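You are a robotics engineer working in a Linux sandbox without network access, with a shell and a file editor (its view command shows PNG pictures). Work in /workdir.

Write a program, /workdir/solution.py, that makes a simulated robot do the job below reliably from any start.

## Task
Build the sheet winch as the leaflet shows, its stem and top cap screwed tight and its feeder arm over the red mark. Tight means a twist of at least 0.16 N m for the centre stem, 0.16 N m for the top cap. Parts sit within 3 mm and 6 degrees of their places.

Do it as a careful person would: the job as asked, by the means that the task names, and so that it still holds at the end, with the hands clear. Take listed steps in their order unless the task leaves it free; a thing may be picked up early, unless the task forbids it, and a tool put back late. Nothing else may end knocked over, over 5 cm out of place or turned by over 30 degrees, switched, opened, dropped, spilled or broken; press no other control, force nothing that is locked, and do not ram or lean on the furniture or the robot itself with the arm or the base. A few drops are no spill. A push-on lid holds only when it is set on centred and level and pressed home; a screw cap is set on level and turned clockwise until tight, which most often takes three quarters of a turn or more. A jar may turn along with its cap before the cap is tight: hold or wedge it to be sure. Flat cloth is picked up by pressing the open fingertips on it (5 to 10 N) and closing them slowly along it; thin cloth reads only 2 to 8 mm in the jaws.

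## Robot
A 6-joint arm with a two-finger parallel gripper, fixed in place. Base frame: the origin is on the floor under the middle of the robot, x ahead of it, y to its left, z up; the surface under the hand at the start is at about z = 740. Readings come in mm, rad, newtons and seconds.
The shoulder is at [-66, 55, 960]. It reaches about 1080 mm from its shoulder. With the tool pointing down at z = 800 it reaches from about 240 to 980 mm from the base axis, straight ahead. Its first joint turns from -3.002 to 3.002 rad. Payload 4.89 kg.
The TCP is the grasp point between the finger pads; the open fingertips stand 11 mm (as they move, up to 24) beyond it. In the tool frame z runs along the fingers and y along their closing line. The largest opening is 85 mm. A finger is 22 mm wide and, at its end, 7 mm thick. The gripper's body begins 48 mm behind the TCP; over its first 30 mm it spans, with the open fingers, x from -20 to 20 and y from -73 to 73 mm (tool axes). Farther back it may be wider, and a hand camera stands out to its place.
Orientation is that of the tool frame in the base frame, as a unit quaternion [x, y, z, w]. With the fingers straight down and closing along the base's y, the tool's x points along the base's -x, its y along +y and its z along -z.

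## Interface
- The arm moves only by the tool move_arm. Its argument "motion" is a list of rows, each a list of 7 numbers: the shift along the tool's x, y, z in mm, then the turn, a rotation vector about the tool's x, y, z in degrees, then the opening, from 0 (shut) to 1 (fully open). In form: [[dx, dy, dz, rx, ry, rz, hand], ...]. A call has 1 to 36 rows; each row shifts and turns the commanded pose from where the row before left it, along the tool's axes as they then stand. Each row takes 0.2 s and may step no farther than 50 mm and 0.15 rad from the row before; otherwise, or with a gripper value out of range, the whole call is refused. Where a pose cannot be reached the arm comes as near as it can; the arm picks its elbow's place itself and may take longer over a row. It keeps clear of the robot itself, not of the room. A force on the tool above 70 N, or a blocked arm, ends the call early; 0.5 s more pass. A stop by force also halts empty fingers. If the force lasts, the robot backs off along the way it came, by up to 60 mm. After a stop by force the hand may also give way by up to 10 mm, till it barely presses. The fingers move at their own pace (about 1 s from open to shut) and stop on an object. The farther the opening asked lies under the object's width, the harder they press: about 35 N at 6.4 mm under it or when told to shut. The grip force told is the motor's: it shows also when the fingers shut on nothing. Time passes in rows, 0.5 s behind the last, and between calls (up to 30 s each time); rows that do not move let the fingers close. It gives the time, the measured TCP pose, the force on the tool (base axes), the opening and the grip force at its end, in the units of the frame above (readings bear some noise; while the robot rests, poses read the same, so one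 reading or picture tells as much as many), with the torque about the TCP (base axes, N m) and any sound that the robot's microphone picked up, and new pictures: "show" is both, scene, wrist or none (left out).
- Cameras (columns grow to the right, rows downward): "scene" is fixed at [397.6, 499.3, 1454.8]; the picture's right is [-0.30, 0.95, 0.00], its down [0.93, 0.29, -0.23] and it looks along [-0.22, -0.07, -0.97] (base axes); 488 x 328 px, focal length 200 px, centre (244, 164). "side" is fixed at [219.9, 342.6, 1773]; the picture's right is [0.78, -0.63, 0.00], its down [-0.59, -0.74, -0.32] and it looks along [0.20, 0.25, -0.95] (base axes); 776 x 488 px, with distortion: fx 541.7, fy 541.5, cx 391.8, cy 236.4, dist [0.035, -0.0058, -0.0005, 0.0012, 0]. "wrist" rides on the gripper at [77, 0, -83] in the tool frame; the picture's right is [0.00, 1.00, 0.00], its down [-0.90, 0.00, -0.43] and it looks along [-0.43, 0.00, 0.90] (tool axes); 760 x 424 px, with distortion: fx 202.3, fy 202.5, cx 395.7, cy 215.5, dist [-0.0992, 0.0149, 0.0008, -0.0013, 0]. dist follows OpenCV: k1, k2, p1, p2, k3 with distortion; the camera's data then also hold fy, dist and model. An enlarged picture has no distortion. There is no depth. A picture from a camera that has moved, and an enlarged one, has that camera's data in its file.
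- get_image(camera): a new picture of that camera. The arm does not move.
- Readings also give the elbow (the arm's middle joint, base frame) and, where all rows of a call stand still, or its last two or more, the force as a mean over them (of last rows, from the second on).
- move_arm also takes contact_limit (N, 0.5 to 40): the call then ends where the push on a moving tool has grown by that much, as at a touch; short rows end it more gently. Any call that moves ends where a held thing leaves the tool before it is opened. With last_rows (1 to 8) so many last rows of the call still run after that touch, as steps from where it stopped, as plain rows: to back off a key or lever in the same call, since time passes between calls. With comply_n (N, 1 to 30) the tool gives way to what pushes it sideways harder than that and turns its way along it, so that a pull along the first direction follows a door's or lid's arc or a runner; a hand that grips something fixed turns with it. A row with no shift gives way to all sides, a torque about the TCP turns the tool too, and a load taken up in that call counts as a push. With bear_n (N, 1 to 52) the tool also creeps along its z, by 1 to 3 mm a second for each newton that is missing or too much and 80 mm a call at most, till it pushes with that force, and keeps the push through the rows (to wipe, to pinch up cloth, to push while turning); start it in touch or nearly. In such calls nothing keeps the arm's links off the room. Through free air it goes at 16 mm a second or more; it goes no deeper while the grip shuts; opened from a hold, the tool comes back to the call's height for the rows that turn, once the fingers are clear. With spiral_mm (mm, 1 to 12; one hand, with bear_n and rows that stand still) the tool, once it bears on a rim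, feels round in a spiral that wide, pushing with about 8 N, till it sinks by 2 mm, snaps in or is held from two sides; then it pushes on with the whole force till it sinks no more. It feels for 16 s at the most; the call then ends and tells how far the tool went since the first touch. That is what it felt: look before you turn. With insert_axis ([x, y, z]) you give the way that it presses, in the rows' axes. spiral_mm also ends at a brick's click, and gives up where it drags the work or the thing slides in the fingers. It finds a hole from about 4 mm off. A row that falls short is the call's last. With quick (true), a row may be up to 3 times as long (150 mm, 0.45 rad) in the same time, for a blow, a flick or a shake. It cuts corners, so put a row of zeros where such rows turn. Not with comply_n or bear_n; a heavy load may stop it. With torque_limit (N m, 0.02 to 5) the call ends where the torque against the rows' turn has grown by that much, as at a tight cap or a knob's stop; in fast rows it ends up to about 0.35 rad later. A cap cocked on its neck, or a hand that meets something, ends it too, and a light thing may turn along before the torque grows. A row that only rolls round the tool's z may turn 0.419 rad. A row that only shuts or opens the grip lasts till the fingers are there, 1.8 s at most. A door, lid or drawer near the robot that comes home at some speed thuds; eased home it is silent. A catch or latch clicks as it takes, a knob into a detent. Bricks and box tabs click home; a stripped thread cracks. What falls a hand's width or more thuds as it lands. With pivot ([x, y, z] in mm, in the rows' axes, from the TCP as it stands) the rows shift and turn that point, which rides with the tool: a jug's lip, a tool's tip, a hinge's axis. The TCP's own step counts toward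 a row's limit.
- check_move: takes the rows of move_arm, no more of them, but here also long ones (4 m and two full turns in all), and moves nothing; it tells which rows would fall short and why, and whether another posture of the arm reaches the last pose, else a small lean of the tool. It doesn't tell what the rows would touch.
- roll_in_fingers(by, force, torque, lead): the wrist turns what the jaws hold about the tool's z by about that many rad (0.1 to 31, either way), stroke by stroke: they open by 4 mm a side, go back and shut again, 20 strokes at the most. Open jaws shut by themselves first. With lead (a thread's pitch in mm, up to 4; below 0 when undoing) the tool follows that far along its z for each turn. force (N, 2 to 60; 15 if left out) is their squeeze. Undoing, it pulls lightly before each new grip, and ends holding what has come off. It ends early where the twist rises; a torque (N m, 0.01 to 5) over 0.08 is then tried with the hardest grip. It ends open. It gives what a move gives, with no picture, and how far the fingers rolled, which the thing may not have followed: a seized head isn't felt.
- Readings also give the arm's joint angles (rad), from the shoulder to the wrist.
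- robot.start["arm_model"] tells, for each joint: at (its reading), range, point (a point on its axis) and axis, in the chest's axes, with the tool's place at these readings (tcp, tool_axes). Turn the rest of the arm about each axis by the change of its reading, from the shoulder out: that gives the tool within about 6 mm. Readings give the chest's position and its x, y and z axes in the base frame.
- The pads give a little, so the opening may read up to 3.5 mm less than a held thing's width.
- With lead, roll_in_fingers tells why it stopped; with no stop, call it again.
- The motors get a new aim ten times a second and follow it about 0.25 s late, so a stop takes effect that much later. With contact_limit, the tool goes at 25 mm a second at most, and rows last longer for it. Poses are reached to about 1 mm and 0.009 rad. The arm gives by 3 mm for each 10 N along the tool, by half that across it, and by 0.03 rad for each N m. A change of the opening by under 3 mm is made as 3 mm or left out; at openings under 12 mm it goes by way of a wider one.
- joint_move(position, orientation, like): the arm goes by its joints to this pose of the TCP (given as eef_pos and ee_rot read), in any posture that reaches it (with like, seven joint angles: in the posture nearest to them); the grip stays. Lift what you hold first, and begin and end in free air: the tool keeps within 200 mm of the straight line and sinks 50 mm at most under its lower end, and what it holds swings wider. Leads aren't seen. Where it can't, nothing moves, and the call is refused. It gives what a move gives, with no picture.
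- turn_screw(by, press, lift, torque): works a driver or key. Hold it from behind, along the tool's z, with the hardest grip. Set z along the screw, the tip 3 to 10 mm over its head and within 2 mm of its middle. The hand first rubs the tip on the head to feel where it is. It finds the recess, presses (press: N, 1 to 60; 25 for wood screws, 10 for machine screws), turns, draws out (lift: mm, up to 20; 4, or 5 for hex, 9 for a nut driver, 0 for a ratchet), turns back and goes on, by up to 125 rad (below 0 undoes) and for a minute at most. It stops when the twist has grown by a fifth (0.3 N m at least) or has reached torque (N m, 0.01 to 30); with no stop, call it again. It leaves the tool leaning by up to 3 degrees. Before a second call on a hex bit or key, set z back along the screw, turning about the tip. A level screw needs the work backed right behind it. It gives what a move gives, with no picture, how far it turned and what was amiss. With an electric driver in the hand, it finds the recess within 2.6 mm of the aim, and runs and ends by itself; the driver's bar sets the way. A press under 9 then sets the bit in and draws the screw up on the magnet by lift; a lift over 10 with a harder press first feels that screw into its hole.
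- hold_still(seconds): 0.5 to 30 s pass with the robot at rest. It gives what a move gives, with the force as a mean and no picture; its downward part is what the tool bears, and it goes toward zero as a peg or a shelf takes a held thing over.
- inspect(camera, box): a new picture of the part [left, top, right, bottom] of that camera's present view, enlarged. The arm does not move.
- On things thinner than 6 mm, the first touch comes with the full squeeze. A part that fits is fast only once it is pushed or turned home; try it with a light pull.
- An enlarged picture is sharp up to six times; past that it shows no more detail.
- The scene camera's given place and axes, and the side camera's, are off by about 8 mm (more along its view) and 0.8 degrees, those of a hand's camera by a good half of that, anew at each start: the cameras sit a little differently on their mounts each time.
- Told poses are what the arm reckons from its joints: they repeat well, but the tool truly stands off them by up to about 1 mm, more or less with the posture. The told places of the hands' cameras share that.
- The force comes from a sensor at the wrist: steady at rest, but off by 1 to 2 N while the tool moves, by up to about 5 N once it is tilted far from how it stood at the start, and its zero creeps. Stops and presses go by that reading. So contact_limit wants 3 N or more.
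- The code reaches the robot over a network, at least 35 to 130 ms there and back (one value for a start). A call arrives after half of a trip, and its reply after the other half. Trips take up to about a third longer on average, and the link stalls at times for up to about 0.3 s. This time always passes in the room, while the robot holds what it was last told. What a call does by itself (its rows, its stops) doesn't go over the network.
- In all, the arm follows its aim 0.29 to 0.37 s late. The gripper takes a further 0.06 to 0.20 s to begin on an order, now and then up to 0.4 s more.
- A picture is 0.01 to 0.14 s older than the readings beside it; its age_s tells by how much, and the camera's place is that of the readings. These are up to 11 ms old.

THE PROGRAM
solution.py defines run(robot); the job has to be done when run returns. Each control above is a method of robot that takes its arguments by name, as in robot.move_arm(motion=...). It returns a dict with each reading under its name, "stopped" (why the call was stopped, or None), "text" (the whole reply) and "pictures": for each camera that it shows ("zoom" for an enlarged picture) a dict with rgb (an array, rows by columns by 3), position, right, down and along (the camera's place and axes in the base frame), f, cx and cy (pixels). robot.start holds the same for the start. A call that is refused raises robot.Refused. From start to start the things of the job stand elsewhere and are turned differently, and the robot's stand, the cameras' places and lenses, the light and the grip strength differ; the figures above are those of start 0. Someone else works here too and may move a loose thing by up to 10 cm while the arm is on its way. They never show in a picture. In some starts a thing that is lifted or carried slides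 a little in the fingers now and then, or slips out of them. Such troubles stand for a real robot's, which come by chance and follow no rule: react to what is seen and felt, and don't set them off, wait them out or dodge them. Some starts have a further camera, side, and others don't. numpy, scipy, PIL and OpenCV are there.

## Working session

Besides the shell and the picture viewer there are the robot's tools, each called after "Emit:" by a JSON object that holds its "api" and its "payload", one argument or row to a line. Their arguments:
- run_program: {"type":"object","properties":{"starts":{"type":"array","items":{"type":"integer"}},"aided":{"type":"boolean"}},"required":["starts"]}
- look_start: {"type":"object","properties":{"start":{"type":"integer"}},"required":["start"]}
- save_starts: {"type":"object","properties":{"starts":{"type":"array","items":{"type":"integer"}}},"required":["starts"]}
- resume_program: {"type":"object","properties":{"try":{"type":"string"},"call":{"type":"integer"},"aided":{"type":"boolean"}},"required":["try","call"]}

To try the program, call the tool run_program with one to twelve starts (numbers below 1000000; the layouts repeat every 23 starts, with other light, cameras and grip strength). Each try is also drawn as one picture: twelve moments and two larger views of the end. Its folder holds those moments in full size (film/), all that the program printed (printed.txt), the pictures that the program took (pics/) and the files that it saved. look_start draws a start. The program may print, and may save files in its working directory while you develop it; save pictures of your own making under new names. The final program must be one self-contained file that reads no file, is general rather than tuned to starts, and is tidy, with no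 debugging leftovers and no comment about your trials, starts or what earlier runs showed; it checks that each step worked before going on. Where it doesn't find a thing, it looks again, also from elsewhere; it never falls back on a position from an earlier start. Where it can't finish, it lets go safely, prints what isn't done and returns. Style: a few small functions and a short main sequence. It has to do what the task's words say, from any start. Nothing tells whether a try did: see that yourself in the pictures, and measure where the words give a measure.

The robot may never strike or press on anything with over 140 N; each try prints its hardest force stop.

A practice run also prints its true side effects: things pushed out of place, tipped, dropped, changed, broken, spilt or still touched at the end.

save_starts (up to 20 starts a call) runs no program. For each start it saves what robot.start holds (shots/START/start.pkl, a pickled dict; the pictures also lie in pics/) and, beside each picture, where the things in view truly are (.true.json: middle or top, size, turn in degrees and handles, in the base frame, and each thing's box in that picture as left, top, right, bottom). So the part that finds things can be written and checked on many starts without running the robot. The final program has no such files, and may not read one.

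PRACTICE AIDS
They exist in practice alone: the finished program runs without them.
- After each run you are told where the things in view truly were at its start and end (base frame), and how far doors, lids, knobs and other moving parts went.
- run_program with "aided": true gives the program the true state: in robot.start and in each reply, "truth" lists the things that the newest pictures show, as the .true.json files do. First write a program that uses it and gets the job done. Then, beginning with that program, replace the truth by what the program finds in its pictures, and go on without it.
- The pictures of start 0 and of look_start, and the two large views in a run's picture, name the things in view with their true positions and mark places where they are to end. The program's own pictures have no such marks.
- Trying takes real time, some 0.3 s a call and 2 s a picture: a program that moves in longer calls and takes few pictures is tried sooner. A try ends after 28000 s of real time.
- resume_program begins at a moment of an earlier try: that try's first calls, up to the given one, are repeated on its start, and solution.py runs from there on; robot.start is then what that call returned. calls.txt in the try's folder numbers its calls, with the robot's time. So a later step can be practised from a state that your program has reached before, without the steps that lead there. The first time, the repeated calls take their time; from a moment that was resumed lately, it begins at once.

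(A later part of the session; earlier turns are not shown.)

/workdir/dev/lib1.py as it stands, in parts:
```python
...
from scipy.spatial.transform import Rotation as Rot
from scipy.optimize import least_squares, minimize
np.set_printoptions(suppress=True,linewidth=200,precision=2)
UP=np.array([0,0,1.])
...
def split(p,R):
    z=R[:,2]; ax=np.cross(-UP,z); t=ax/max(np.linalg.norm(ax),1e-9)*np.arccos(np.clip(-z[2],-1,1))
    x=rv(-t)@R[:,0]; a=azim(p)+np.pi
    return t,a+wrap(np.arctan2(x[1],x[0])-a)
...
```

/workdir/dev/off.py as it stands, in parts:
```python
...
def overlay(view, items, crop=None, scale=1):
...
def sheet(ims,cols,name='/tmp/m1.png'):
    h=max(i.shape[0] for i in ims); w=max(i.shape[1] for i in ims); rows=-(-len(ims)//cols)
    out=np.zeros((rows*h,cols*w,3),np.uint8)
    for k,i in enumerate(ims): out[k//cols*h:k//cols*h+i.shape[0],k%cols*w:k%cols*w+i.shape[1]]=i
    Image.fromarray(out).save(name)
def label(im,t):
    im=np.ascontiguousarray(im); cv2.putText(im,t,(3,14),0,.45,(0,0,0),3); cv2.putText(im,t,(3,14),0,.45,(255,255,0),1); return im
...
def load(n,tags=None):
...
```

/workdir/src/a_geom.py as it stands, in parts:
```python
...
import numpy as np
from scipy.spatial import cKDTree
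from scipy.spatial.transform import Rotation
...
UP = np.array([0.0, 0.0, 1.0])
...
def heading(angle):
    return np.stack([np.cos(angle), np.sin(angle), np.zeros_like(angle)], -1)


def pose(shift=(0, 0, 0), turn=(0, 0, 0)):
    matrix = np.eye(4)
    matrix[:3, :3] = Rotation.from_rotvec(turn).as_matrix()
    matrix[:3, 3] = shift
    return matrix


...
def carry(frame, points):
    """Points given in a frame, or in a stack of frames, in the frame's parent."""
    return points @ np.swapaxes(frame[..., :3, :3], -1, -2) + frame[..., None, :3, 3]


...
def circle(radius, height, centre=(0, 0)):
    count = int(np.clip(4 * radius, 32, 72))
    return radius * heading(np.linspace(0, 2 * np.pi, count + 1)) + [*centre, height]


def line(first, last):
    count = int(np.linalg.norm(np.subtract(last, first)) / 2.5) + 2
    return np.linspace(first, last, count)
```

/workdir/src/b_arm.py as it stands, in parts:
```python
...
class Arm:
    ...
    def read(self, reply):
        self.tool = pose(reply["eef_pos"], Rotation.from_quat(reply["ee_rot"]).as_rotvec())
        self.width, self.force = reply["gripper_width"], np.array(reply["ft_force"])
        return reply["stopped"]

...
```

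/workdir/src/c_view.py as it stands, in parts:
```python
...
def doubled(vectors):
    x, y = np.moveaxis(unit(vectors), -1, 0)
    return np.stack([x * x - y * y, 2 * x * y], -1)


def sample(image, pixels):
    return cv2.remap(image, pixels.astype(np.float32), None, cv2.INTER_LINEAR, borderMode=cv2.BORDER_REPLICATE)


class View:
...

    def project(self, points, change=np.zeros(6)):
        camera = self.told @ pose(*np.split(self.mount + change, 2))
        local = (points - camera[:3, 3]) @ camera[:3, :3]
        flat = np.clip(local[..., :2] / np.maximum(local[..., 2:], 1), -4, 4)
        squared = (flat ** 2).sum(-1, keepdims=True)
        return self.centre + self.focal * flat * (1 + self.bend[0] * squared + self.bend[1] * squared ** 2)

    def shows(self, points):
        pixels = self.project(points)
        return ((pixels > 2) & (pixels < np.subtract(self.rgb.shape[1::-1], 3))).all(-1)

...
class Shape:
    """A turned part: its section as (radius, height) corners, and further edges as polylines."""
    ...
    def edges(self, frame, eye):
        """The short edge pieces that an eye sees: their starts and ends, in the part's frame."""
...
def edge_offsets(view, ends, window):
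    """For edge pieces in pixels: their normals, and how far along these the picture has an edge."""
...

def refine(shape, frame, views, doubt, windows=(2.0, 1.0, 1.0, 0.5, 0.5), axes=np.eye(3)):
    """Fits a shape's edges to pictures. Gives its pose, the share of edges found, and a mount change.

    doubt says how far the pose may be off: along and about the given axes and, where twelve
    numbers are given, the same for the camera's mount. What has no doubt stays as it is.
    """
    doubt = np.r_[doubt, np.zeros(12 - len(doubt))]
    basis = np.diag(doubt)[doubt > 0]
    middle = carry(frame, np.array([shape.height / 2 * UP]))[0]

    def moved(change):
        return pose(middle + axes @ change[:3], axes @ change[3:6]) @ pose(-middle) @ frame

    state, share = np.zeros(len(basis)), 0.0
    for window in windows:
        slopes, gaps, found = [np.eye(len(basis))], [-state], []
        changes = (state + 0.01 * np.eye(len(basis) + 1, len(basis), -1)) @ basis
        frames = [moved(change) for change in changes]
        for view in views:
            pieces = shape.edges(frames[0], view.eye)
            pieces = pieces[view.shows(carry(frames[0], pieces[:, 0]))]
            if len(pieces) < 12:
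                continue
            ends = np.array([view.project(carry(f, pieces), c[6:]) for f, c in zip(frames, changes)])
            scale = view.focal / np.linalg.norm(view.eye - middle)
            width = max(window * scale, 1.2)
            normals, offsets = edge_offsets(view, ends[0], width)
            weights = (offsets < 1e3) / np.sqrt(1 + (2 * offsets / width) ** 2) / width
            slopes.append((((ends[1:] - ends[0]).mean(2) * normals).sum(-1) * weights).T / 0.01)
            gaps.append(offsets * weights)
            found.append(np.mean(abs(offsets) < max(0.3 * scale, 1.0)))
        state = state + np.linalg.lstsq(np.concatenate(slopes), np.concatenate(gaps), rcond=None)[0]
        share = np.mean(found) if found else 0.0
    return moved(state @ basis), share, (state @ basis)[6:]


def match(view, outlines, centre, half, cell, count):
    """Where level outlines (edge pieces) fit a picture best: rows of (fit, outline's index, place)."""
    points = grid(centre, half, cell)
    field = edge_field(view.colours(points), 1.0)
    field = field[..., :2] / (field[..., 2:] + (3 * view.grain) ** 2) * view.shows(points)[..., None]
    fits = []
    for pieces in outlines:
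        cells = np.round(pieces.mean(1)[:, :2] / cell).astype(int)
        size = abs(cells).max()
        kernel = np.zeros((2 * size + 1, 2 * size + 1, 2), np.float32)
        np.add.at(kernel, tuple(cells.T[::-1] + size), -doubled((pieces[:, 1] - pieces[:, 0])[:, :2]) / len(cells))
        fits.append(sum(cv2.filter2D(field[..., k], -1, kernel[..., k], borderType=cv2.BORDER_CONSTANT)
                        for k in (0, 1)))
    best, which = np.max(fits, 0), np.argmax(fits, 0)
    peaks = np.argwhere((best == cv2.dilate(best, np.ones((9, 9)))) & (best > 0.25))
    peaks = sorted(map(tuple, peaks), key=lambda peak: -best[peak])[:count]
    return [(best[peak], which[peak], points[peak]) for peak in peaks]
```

View /tmp/m1.png

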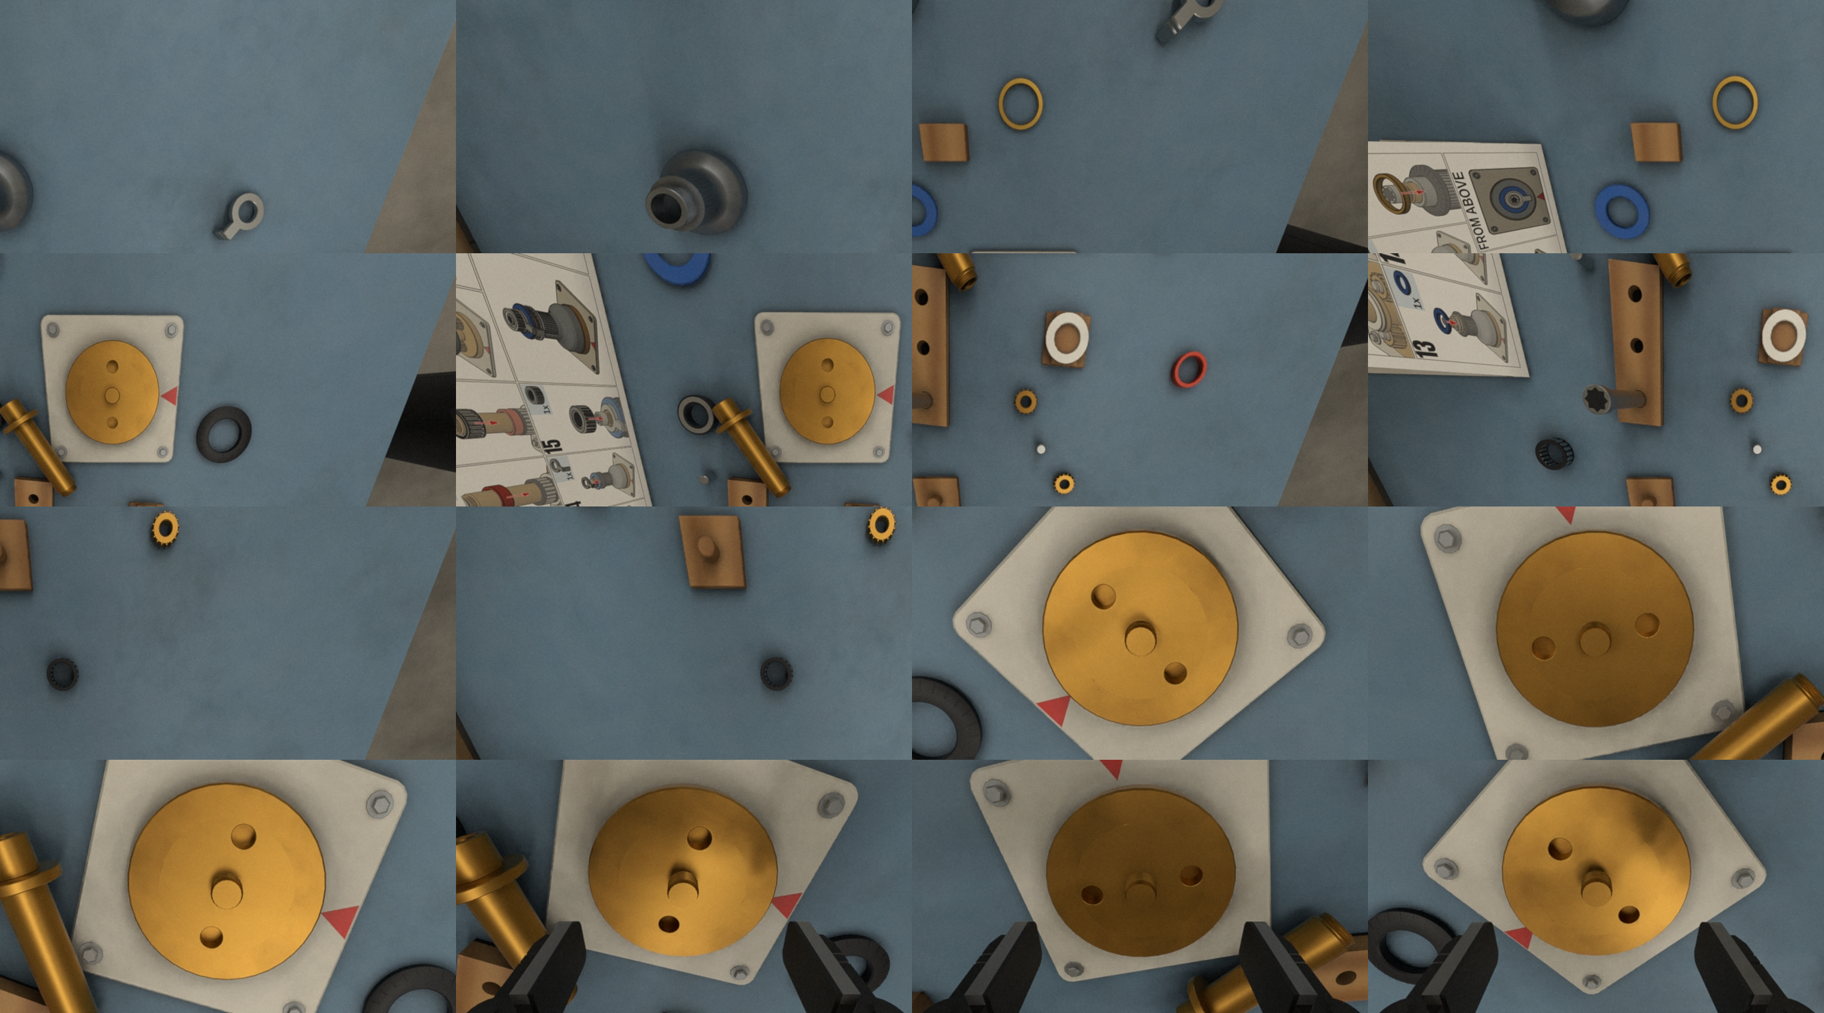

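```bash
cd /workdir && cat > dev/t6.py <<'E'
exec(open('dev/off.py').read())
import os
DISC=Shape([(0,-17),(54.8,-17),(54.8,0),(7.8,0),(7.8,12.7),(0,12.7)],[circle(6.73,0,(x,0)) for x in (-29.54,29.54)])
for n in range(12):
    D=load(n,['cal']); V=D['cal']; F=D['frame']; m=D['mount']; m[:]=0; t=time.time()
    doubt=[8,8,0,0,0,.05, 4,4,5,.012,.012,.012]
    F,q,c=refine(DISC,F,V,doubt,windows=(8,6,4,3,2,2,1,1,.5,.5,.5)); m+=c
    out=[]
    for v in V:
        G,qq,_=refine(DISC,F,[v],[2,2,2,0,0,.02],windows=(1,.5,.5,.5)); out.append(np.r_[(G-F)[:3,3],qq])
    out=np.array(out)
    print(n,F[:3,3],round(np.degrees(np.arctan2(F[1,0],F[0,0])),2),'q',round(q,2),m[:3],np.degrees(m[3:]),'res',abs(out[:,:3]).max(0),out[:,3],round(time.time()-t,1))
    pickle.dump((F,m),open(f'data/cal{n}.pkl','wb'))
    if n==8: sheet([overlay(v,[(DISC,F)]) for v in V],2)
E
python3 dev/t6.py
```

```text
0 [375.02 672.84 762.  ] -45.48 q 0.74 [-3.56 -0.06  5.72] [-0.57  0.39  0.31] res [0.2  0.24 0.93] [0.82 0.82 0.8  0.81 0.75 0.77] 0.3
1 [484.77 491.04 762.  ] -44.82 q 0.31 [-2.45 -3.25 -6.24] [-0.59  0.66  0.36] res [0.43 0.15 0.61] [0.06 0.81 0.06 0.11 0.81 0.09] 0.3
2 [481.42 566.23 762.  ] -45.23 q 0.69 [-2.95  0.26  9.62] [0.11 0.2  0.33] res [0.35 0.19 0.71] [0.82 0.82 0.69 0.77 0.73 0.77] 0.4
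3 [339.33 494.56 762.  ] -45.82 q 0.73 [-1.81 -0.23 -0.87] [0.45 0.11 0.21] res [0.15 0.13 0.83] [0.71 0.84 0.63 0.85 0.78 0.79] 0.5
4 [410.74 494.37 762.  ] -44.94 q 0.74 [ 2.32  2.1  -4.  ] [0.15 0.32 0.09] res [0.15 0.28 0.71] [0.81 0.82 0.82 0.79 0.76 0.76] 0.3
5 [303.67 601.11 762.  ] -45.05 q 0.69 [-1.5   2.49  3.06] [-0.37  0.14  0.12] res [0.18 0.15 0.59] [0.82 0.78 0.79 0.66 0.63 0.69] 0.4
6 [368.57 603.25 762.  ] -45.15 q 0.29 [ -1.53  -0.03 -10.71] [-0.44  0.07  0.08] res [0.49 0.19 0.46] [0.06 0.82 0.04 0.06 0.7  0.06] 0.3
7 [444.03 460.21 762.  ] -45.17 q 0.71 [ 1.95 -4.19 -1.9 ] [-0.21 -0.15 -0.17] res [0.15 0.32 0.75] [0.78 0.81 0.78 0.71 0.68 0.66] 0.3
8 [479.51 424.47 762.  ] -45.06 q 0.74 [-0.3   1.11  4.5 ] [0.27 0.14 0.05] res [0.17 0.18 0.81] [0.79 0.81 0.8  0.73 0.69 0.77] 0.3
9 [589.43 109.48 762.  ] -89.89 q 0.69 [ 0.4   1.72 -2.82] [0.03 0.62 0.15] res [0.24 0.16 0.81] [0.79 0.78 0.76 0.76 0.74 0.74] 0.4
10 [445.89 600.74 762.  ] -44.98 q 0.78 [ 0.82  3.35 -3.36] [-0.45 -0.12 -0.03] res [0.13 0.16 0.75] [0.82 0.82 0.81 0.82 0.67 0.78] 0.3
11 [479.59 494.96 762.  ] -44.93 q 0.74 [-0.01 -0.67  0.17] [0.25 0.44 0.24] res [0.09 0.26 0.68] [0.79 0.83 0.78 0.78 0.76 0.76] 0.4
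```

View /tmp/m1.png

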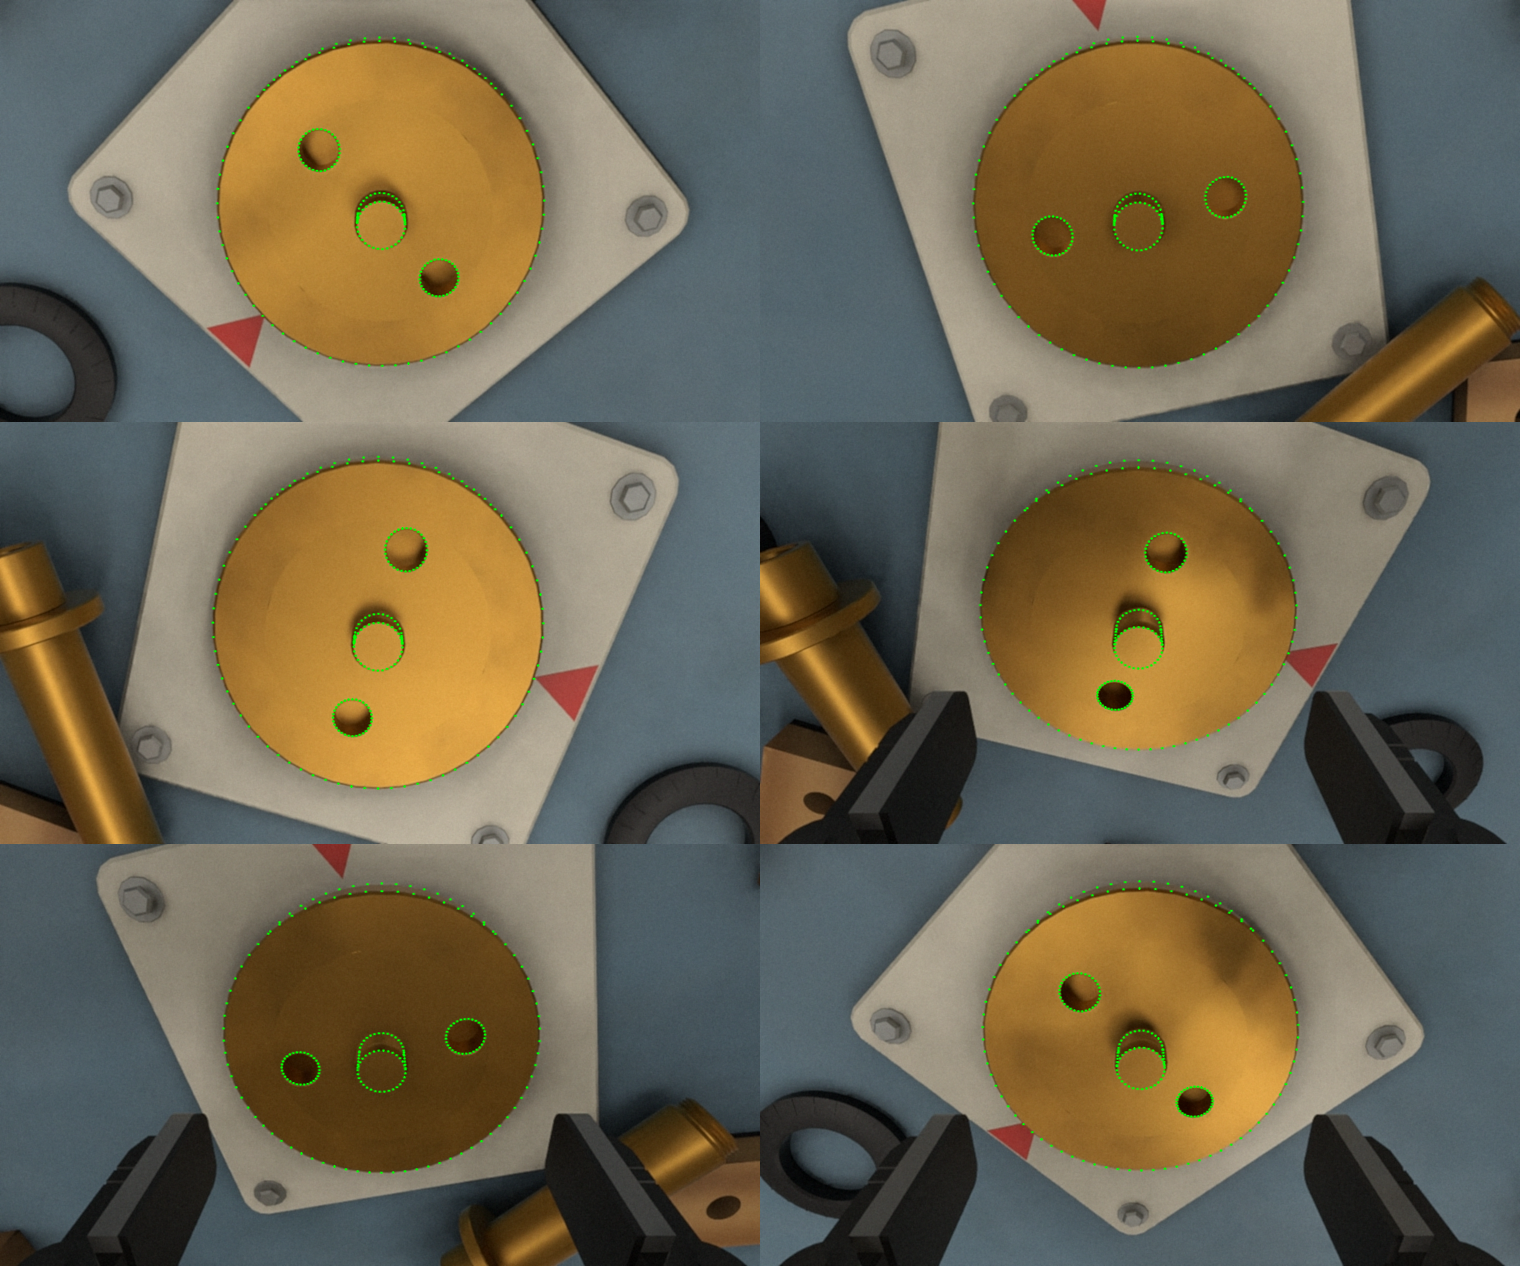

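```bash
cd /workdir && python3 - <<'E'
import re
s=open('src/c_view.py').read()
a=s.index('def refine('); b=s.index('def match(')
s=s[:a]+'''def refine(shape, frame, views, doubt, windows=(2.0, 1.0, 1.0, 0.5, 0.5), axes=np.eye(3)):
    """Fits a shape's edges to pictures. Gives its pose and the share of its edges that were found.

    doubt says how far the pose may be off, along and about the axes; where it is 0, it stays.
    """
    basis = np.diag(doubt)[np.array(doubt) > 0]
    middle = carry(frame, np.array([shape.height / 2 * UP]))[0]

    def moved(state):
        change = state @ basis
        return pose(middle + axes @ change[:3], axes @ change[3:]) @ pose(-middle) @ frame

    state, found = np.zeros(len(basis)), []
    for window in windows:
        slopes, gaps, found = [np.eye(len(basis))], [-state], []
        frames = [moved(state + nudge) for nudge in 0.01 * np.eye(len(basis) + 1, len(basis), -1)]
        for view in views:
            pieces = shape.edges(frames[0], view.eye)
            pieces = pieces[view.shows(carry(frames[0], pieces[:, 0]))]
            if len(pieces) < 20:
                continue
            ends = np.array([view.project(carry(each, pieces)) for each in frames])
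            scale = view.focal / np.linalg.norm(view.eye - middle)
            width = max(window * scale, 1.2)
            normals, offsets = edge_offsets(view, ends[0], width)
            weights = (offsets < 1e3) / np.sqrt(1 + (2 * offsets / width) ** 2) / width
            slopes.append((((ends[1:] - ends[0]).mean(2) * normals).sum(-1) * weights).T / 0.01)
            gaps.append(offsets * weights)
            found.extend(abs(offsets) < max(0.3 * scale, 1.0))
        state = state + np.linalg.lstsq(np.concatenate(slopes), np.concatenate(gaps), rcond=None)[0]
    return moved(state), np.mean(found or [0.0])


'''+s[b:]
s=s.replace('''    def project(self, points, change=np.zeros(6)):
        camera = self.told @ pose(*np.split(self.mount + change, 2))''','''    def project(self, points):
        camera = self.told @ pose(self.mount[:3], self.mount[3:])''')
open('src/c_view.py','w').write(s)
s=open('src/a_geom.py').read()
s=s.replace('from scipy.spatial import cKDTree','from scipy.optimize import least_squares\nfrom scipy.spatial import cKDTree')
open('src/a_geom.py','w').write(s)
E
cat > dev/t6.py <<'E'
exec(open('dev/off.py').read())
DISC=Shape([(0,-12),(54.8,-12),(54.8,0),(7.8,0),(7.8,12.7),(0,12.7)],[circle(6.73,0,(x,0)) for x in (-29.54,29.54)])
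def pieces_of(p): return np.stack([p[:-1],p[1:]],1)
def calibrate(views,base,mount):
    marks=circle(45,0)[::8]
    fits=[pose(match(v,[pieces_of(circle(54.8,0))],base[:3,3],90,1,1)[0][2]-base[:3,3])@base for v in views]
    for _ in range(2):
        seen=[v.project(carry(refine(DISC,f,[v],[2,2,8,0,0,.05],(3,2,2,1,1,.5,.5))[0],marks)) for v,f in zip(views,fits)]
        def misfit(x):
            mount[:]=x[:6]; b=pose([*x[6:8],762],x[8]*UP)
            return np.concatenate([(v.project(carry(b,marks))-s).ravel() for v,s in zip(views,seen)])
        r=least_squares(misfit,np.r_[mount,base[:2,3],np.arctan2(base[1,0],base[0,0])],x_scale='jac',loss='soft_l1'); misfit(r.x)
        base=pose([*r.x[6:8],762],r.x[8]*UP); fits=[base]*len(views)
    return base
for n in range(12):
    D=load(n,['cal']); V=D['cal']; F=D['frame']; m=D['mount']; m[:]=0; t=time.time()
    F=calibrate(V,F,m)
    out=[]
    for v in V:
        G,qq=refine(DISC,F,[v],[2,2,2,0,0,.02],windows=(1,.5,.5,.5)); out.append(np.r_[(G-F)[:3,3],qq])
    out=np.array(out)
    print(n,F[:3,3],round(np.degrees(np.arctan2(F[1,0],F[0,0])),2),m[:3],np.degrees(m[3:]),'res',abs(out[:,:2]).max(0),out[:,2],out[:,3].min(),round(time.time()-t,1))
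    pickle.dump((F,m),open(f'data/cal{n}.pkl','wb'))
    if n in (0,8):
        best=[]
        for hw in np.arange(70,82,.5):
          for z in np.arange(-18,-6,1.):
            S=Shape([(0,0),(.1,0),(0,.1)],[line((a*hw,-55,z),(a*hw,55,z)) for a in (1,-1)]+[line((-55,a*hw,z),(55,a*hw,z)) for a in (1,-1)])
            best.append((round(refine(S,F,V,[.01,0,0,0,0,0],(.5,))[1],2),hw,z))
        print(sorted(best)[-4:])
E
python3 dev/t6.py
cat > src/d_parts.py <<'E'
def ring(hole, outside, height, chamfer=0.0):
    corners = [(hole + chamfer, 0), (outside, 0), (outside, height), (hole + chamfer, height)]
    return corners + [(hole, height - chamfer), (hole, chamfer)] * (chamfer > 0)


SH={
'gear pin':Shape([(0,0),(4.8,0),(6,1.2),(6,27.8),(4.8,29),(0,29)]),
'winch gear':Shape(ring(6.45,12.25,14,.8)),
'centre stem':Shape([(8.5,0),(13.4,0),(13.4,19),(24,19),(24,25),(13.4,25),(13.4,119),(12,119),(12,126),(8.5,126)]),
'main shaft':Shape([(0,0),(8,0),(8,115),(11,115),(11,127),(0,127)]),
'drum washer':Shape(ring(14.1,23.55,4,.9)),
'roller bearing':Shape(ring(14.8,18.85,20)),
'bearing spacer':Shape(ring(14,18.2,12,.85)),
'ribbed drum':Shape([(40,0),(52,0),(52,20),(28,47),(28,87),(19.9,87),(19.9,110),(14.6,110),(14.6,70)]),
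'lower jaw':Shape(ring(20.55,34.65,9,1.1)),
'stripper ring':Shape(ring(20.45,25.5,6,.9)),
'upper jaw':Shape(ring(20.5,34.85,10,1)),
'feeder arm':Shape(ring(14,23.7,7,.7)),
'top cap':Shape(ring(12.55,22.05,19,.85),[circle(15,19),circle(20.15,19)]),
}
E
cat > dev/t7.py <<'E'
exec(open('dev/off.py').read())
import collections
R=collections.defaultdict(list); ims={}
for n in range(12):
    D=load(n,['part'])
    for v in D['part']:
        t=v.extra; name=t['name']
        if name in ('centre stem','feeder arm'): continue
        S=SH[name]; F=pose([*t['centre'][:2],t['foot_top_z'][0]])
        G,q=refine(S,F,[v],[3,3,3,0,0,0],(3,2,1,1,.5,.5,.5))
        R[name].append(np.r_[(G-F)[:3,3],q])
        if n in (0,5,8): ims[name,n]=label(overlay(v,[(S,G)],(G[:3,3]+UP*S.height*.7,max(S.radius,S.height*.4)*1.35,300),2),f'{name} {q:.2f}')
for k,v in R.items(): v=np.array(v); print(k,'mean',v.mean(0),'sd',v.std(0),'minq',v[:,3].min())
sheet([ims[k] for k in sorted(ims)],6)
E
python3 dev/t7.py
```

```text
0 [375.31 672.55 762.  ] -52.17 [5.06 0.16 5.76] [-0.57 -2.5   6.33] res [0.24 0.21] [ 0.54  0.51  0.91  0.39 -0.04 -0.08] 0.7302325581395349 0.6
[(np.float64(0.44), np.float64(81.0), np.float64(-17.0)), (np.float64(0.6), np.float64(79.5), np.float64(-14.0)), (np.float64(0.65), np.float64(80.5), np.float64(-16.0)), (np.float64(0.78), np.float64(80.0), np.float64(-15.0))]
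1 [480.33 493.88 762.  ] -30.42 [-17.22  -1.51  -6.15] [ -0.5    6.9  -12.64] res [0.5  0.56] [0.3  0.78 1.03 0.65 0.73 0.92] 0.6422018348623854 0.4
2 [481.28 565.62 762.  ] -70.33 [28.1   5.39 11.73] [  0.12 -10.56  23.  ] res [0.5  0.44] [0.96 0.5  1.16 0.65 0.08 0.52] 0.7302325581395349 0.6
3 [339.38 494.52 762.  ] -44.68 [-3.33  0.04 -0.89] [ 0.5   0.59 -0.78] res [0.26 0.16] [-0.4   0.36 -1.36  0.49  0.16  0.37] 0.6129032258064516 0.4
4 [410.33 493.86 762.  ] -38.28 [-6.66  2.35 -4.6 ] [ 0.17  3.19 -5.91] res [0.44 0.33] [ 0.94  0.68  1.11  0.76  0.49 -0.24] 0.586046511627907 0.4
5 [303.83 600.96 762.  ] -46.97 [0.99 2.58 2.93] [-0.36 -0.71  1.9 ] res [0.28 0.21] [0.63 0.06 0.71 0.19 0.   0.27] 0.6697247706422018 0.4
6 [373.43 600.68 762.  ] -60.55 [14.44  3.65 -8.75] [-0.41 -6.52 13.9 ] res [0.29 0.35] [ 0.38  0.14  0.6   0.2  -0.22 -0.34] 0.728110599078341 0.5
7 [444.2  459.99 762.  ] -36.47 [-10.37  -3.31  -1.95] [-0.16  3.61 -7.98] res [0.3  0.27] [-0.66  0.66  0.89  0.41  0.28  0.43] 0.6009174311926605 0.5
8 [479.43 424.42 762.  ] -35.56 [-12.61   1.95   4.14] [ 0.25  4.22 -8.52] res [0.47 0.22] [1.04 0.8  1.37 0.86 0.66 0.21] 0.6157407407407407 0.4
[(np.float64(0.49), np.float64(80.5), np.float64(-16.0)), (np.float64(0.56), np.float64(79.0), np.float64(-13.0)), (np.float64(0.61), np.float64(80.0), np.float64(-14.0)), (np.float64(0.64), np.float64(80.5), np.float64(-15.0))]
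9 [589.22 109.49 762.  ] -87.97 [-2.06  1.72 -3.38] [ 0.03  1.41 -1.54] res [0.38 0.28] [ 1.    0.47 -1.    0.82  0.35  0.24] 0.5944700460829493 0.7
10 [446.98 599.46 762.  ] -58.33 [18.02  5.54 -2.57] [-0.39 -5.89 11.99] res [0.24 0.16] [0.58 0.12 0.84 0.18 0.06 0.35] 0.7064220183486238 0.5
11 [479.61 495.   762.  ] -46.94 [ 2.79 -0.7  -0.52] [ 0.23 -0.44  2.11] res [0.37 0.18] [-0.16  0.66  1.11  0.64  0.65 -0.32] 0.6296296296296297 0.4
ribbed drum mean [-0.2  -0.02 -0.12  0.41] sd [0.76 0.65 0.73 0.23] minq 0.040865384615384616
stripper ring mean [-0.15  0.39  1.4   0.67] sd [0.91 0.75 0.34 0.05] minq 0.5866666666666667
lower jaw mean [-0.19  0.44  1.08  0.73] sd [0.89 0.69 0.32 0.03] minq 0.6632302405498282
gear pin mean [-0.16  0.28  0.94  0.7 ] sd [1.15 1.06 0.59 0.2 ] minq 0.07766990291262135
top cap mean [0.04 0.2  0.22 0.88] sd [1.12 0.62 0.25 0.03] minq 0.7921052631578948
upper jaw mean [ 0.37 -0.28 -0.36  0.63] sd [1.13 0.73 1.79 0.07] minq 0.5185185185185185
winch gear mean [0.03 0.35 0.31 0.69] sd [0.98 0.83 0.39 0.15] minq 0.17391304347826086
drum washer mean [ 0.05  0.13 -0.07  0.71] sd [0.79 0.79 0.33 0.03] minq 0.6589147286821705
roller bearing mean [-0.34  0.19  0.25  0.75] sd [0.83 0.83 0.45 0.14] minq 0.09433962264150944
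main shaft mean [-1.64  0.39  3.84  0.5 ] sd [1.65 1.31 2.22 0.22] minq 0.08870967741935484
bearing spacer mean [-0.   -0.02 -0.22  0.75] sd [0.91 0.82 1.65 0.18] minq 0.23846153846153847
```

View /tmp/m1.png

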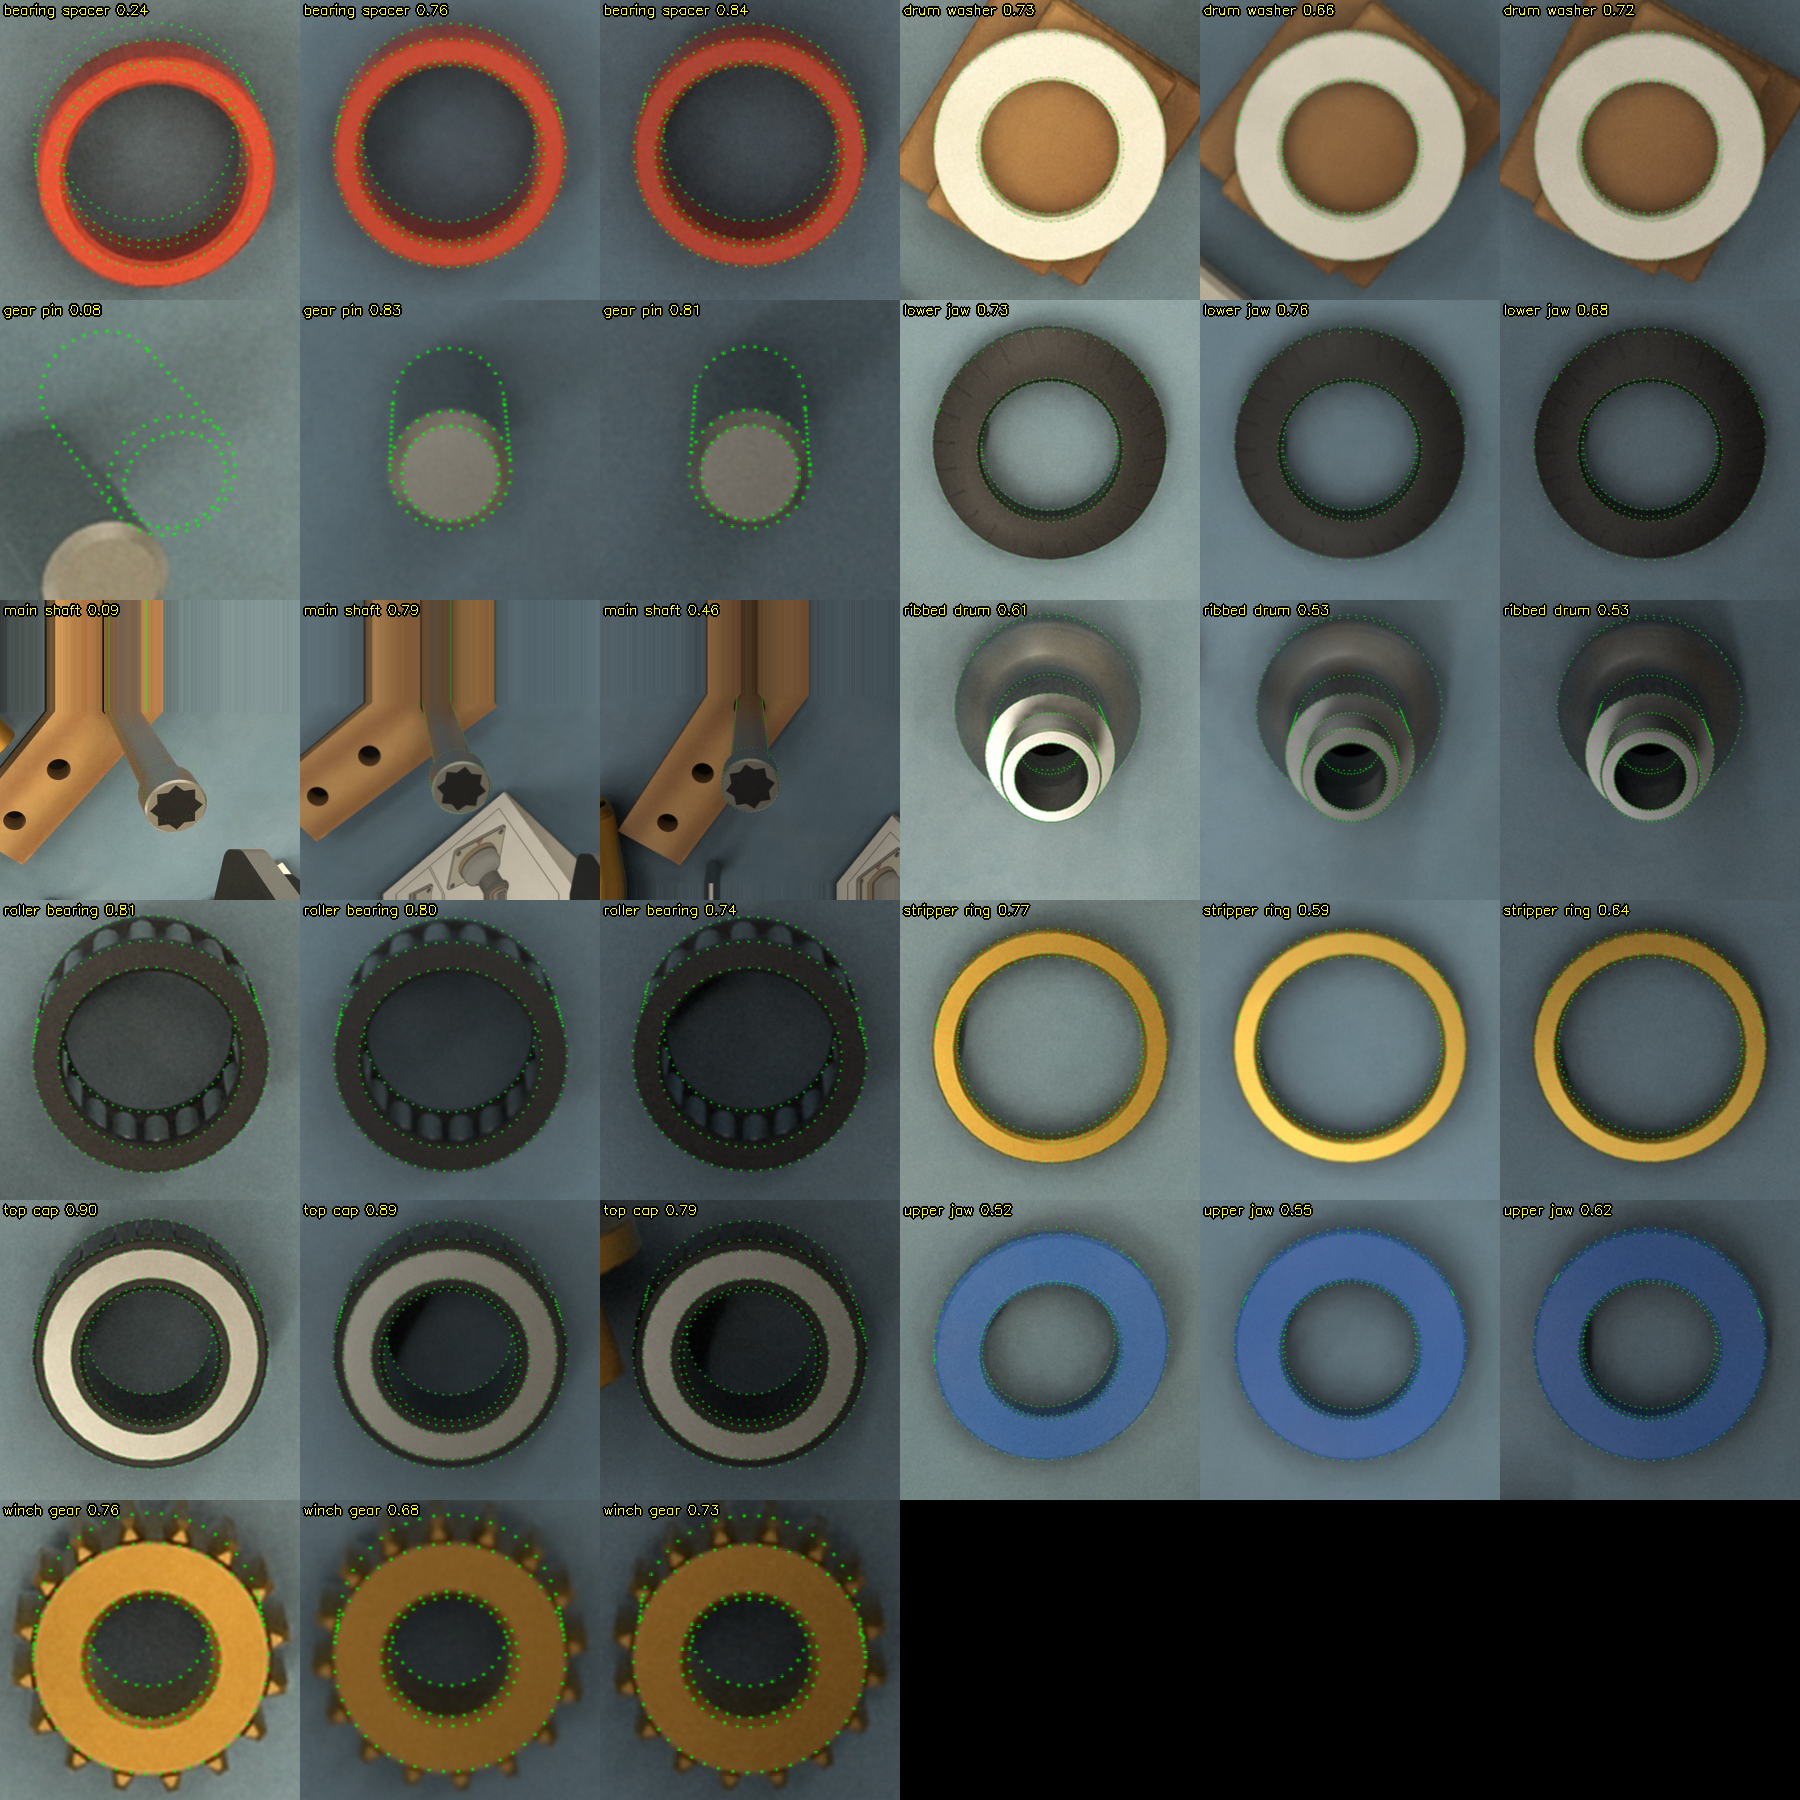

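```bash
cd /workdir && python3 - <<'E'
s=open('dev/t6.py').read()
s=s.replace("(0,-12),(54.8,-12),(54.8,0)","(0,-15),(54.9,-15),(54.9,0)")
s=s.replace("D=load(n,['cal']); V=D['cal'];","D=load(n,['cal','survey']); V=D['cal']+D['survey'][4:6];")
s=s.replace("for v,s in zip(views,seen)])","for v,s in zip(views,seen)]+[x[:6]/[5,5,5,.01,.01,.01]])")
s=s[:s.index("    if n in (0,8)")]
open('dev/t6.py','w').write(s)
E
python3 dev/t6.py; python3 dev/t7.py
cat > dev/t8.py <<'E'
exec(open('dev/off.py').read())
import collections
P=collections.defaultdict(list)
for n in range(12):
    D=load(n,['part'])
    for v in D['part']:
        t=v.extra; name=t['name']
        if name in ('centre stem','feeder arm'): continue
        S=SH[name]; F=pose([*t['centre'][:2],t['foot_top_z'][0]])
        G,q=refine(S,F,[v],[3,3,0,0,0,0],(3,2,1,1,.5,.5,.5))
        if q<.4: continue
        rs=np.arange(3,37,.05); e=heading(np.linspace(0,2*np.pi,90,endpoint=False))
        X=G[:3,3]+S.height*UP+rs[:,None,None]*e
        px=v.project(X); tn=v.project(X+.05*np.cross(UP,e))-px
        f=sample(v.edges,px); c=np.sqrt(np.maximum(-(f[...,:2]*doubled(tn)).sum(-1),0))
        P[name].append(np.sqrt(c).mean(1))
for k,v in P.items():
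    m=np.mean(v,0); pk=[i for i in range(1,len(m)-1) if m[i]>m[i-1] and m[i]>=m[i+1] and m[i]>1.5*np.median(m)]
    print(k,len(v),[(round(rs[i]+.05*.5*(m[i-1]-m[i+1])/(m[i-1]-2*m[i]+m[i+1]),2).item(),round(float(m[i]),1)) for i in pk])
E
python3 dev/t8.py
```

```text
0 [374.97 672.9  762.  ] -45.3 [-3.88  0.04  5.34] [-0.55  0.49  0.12] res [0.38 0.3 ] [ 0.44  0.41  0.95  0.49  0.01 -0.02  2.31  2.37] 0.7581395348837209 0.5
1 [481.52 495.65 762.  ] -45.13 [ 3.67 -2.97 -6.69] [-0.57  0.52  0.61] res [0.47 0.31] [0.4  0.14 0.59 0.06 0.23 0.5  2.18 2.  ] 0.7761904761904762 0.4
2 [481.41 566.14 762.  ] -45.36 [-2.73 -0.1   8.78] [0.04 0.13 0.45] res [0.68 0.67] [0.88 0.58 0.77 0.89 0.29 0.75 2.32 2.26] 0.7476190476190476 0.6
3 [339.37 494.5  762.  ] -44.98 [-2.95 -0.25 -1.16] [ 0.43  0.47 -0.54] res [0.41 0.26] [-0.4   0.22  0.26  0.4   0.09  0.28  1.64  2.11] 0.6745283018867925 0.6
4 [410.75 494.33 762.  ] -45.14 [ 2.53  1.94 -4.7 ] [0.1  0.25 0.27] res [0.25 0.58] [0.85 0.26 0.7  0.4  0.18 0.72 2.14 2.05] 0.7725118483412322 0.5
5 [303.72 601.07 762.  ] -45.59 [-0.85  2.37  2.55] [-0.42 -0.09  0.63] res [0.27 0.25] [ 0.49 -0.02  0.59  0.28  0.03  0.33  0.53 -1.72] 0.6651162790697674 0.6
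6 [374.04 602.47 762.  ] -45.14 [-6.53  2.43 -9.47] [-0.47  0.11  0.02] res [0.17 0.34] [ 0.15 -0.15  0.49  0.15 -0.32 -0.49  1.95  1.97] 0.7242990654205608 0.7
7 [443.99 460.19 762.  ] -44.87 [ 1.5  -4.15 -2.58] [-0.2  -0.01 -0.41] res [0.3  0.46] [0.53 0.48 0.87 0.39 0.27 0.36 1.99 2.07] 0.7136150234741784 0.6
8 [479.51 424.41 762.  ] -45.31 [0.03 0.72 3.43] [0.16 0.04 0.26] res [0.47 0.38] [ 1.09  0.64  1.25  0.86  0.63  0.52  0.23 -0.9 ] 0.6650943396226415 0.5
9 [589.4  109.45 762.  ] -90.16 [ 0.8   1.72 -3.77] [0.02 0.49 0.42] res [0.45 0.36] [ 0.98  0.39  1.14  0.84  0.38  0.72  1.17 -0.58] 0.7333333333333333 0.6
10 [445.87 600.76 762.  ] -45.01 [ 0.84  3.51 -3.96] [-0.41 -0.13 -0.02] res [0.3  0.25] [ 0.48 -0.07  0.8   0.3   0.07  0.41  2.    2.01] 0.7162790697674418 0.7
11 [479.58 494.94 762.  ] -45.1 [ 0.25 -0.73 -0.32] [0.24 0.36 0.42] res [0.16 0.48] [0.63 0.09 0.56 0.16 0.19 0.5  1.96 1.84] 0.7877358490566038 0.7
ribbed drum mean [-0.17  0.16  0.41  0.6 ] sd [0.81 0.63 0.52 0.04] minq 0.5343137254901961
stripper ring mean [-0.13  0.59  1.6   0.68] sd [0.94 0.53 0.31 0.05] minq 0.5733333333333334
lower jaw mean [-0.27  0.47  1.35  0.74] sd [0.78 0.67 0.28 0.03] minq 0.6838487972508591
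gear pin mean [-0.36  0.37  0.84  0.75] sd [0.86 0.63 0.57 0.1 ] minq 0.36893203883495146
top cap mean [-0.11  0.28  0.52  0.88] sd [1.01 0.61 0.14 0.03] minq 0.7842105263157895
upper jaw mean [ 0.17 -0.09 -0.45  0.62] sd [0.62 0.69 1.63 0.08] minq 0.45791245791245794
winch gear mean [-0.03  0.46  0.26  0.74] sd [0.86 0.69 0.37 0.04] minq 0.6303030303030303
drum washer mean [-0.02  0.18  0.12  0.72] sd [0.76 0.75 0.27 0.02] minq 0.686046511627907
roller bearing mean [-0.36  0.16  0.23  0.78] sd [0.87 0.76 0.37 0.05] minq 0.6161137440758294
main shaft mean [-2.27  0.29  4.57  0.67] sd [0.79 0.85 1.33 0.07] minq 0.48255813953488375
bearing spacer mean [-0.14  0.07  0.4   0.83] sd [0.77 0.82 0.5  0.07] minq 0.6076923076923076
ribbed drum 12 [(14.49, 7.0), (19.04, 4.5)]
stripper ring 12 [(19.04, 2.2), (21.4, 6.2), (25.61, 6.2)]
lower jaw 12 [(13.14, 1.3), (13.74, 1.3), (13.94, 1.3), (18.44, 2.4), (20.61, 3.3), (21.66, 3.3), (34.64, 3.5)]
gear pin 23 [(4.82, 4.0), (6.08, 2.9)]
top cap 12 [(7.32, 1.1), (12.7, 2.3), (12.79, 2.3), (13.43, 3.2), (14.97, 7.7), (20.17, 7.7), (22.05, 3.9), (24.17, 1.1), (24.3, 1.1), (24.4, 1.1), (25.34, 1.3)]
upper jaw 12 [(13.6, 1.2), (14.76, 1.3), (16.39, 1.5), (16.51, 1.5), (17.83, 1.8), (20.55, 3.4), (21.58, 3.8), (34.2, 3.5)]
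winch gear 24 [(3.1, 0.9), (6.51, 4.0), (7.25, 4.9), (12.22, 5.3), (14.7, 1.9), (17.06, 1.3)]
drum washer 12 [(12.33, 1.9), (14.15, 6.2), (23.54, 6.9), (25.1, 1.5), (25.2, 1.5), (25.64, 1.4), (26.16, 1.5), (26.78, 1.4), (27.25, 1.4), (27.38, 1.4), (27.78, 1.4)]
roller bearing 24 [(8.56, 1.1), (9.29, 1.1), (12.27, 0.9), (12.76, 1.0), (14.0, 2.3), (14.82, 2.6), (18.9, 3.7), (21.87, 1.3), (22.01, 1.3), (22.16, 1.3), (22.25, 1.3), (22.36, 1.3)]
main shaft 10 [(7.96, 2.0), (8.15, 2.0), (10.06, 1.6), (11.11, 3.3), (14.16, 0.7)]
bearing spacer 12 [(10.99, 1.5), (14.05, 4.7), (18.18, 4.8), (20.19, 1.6)]
```

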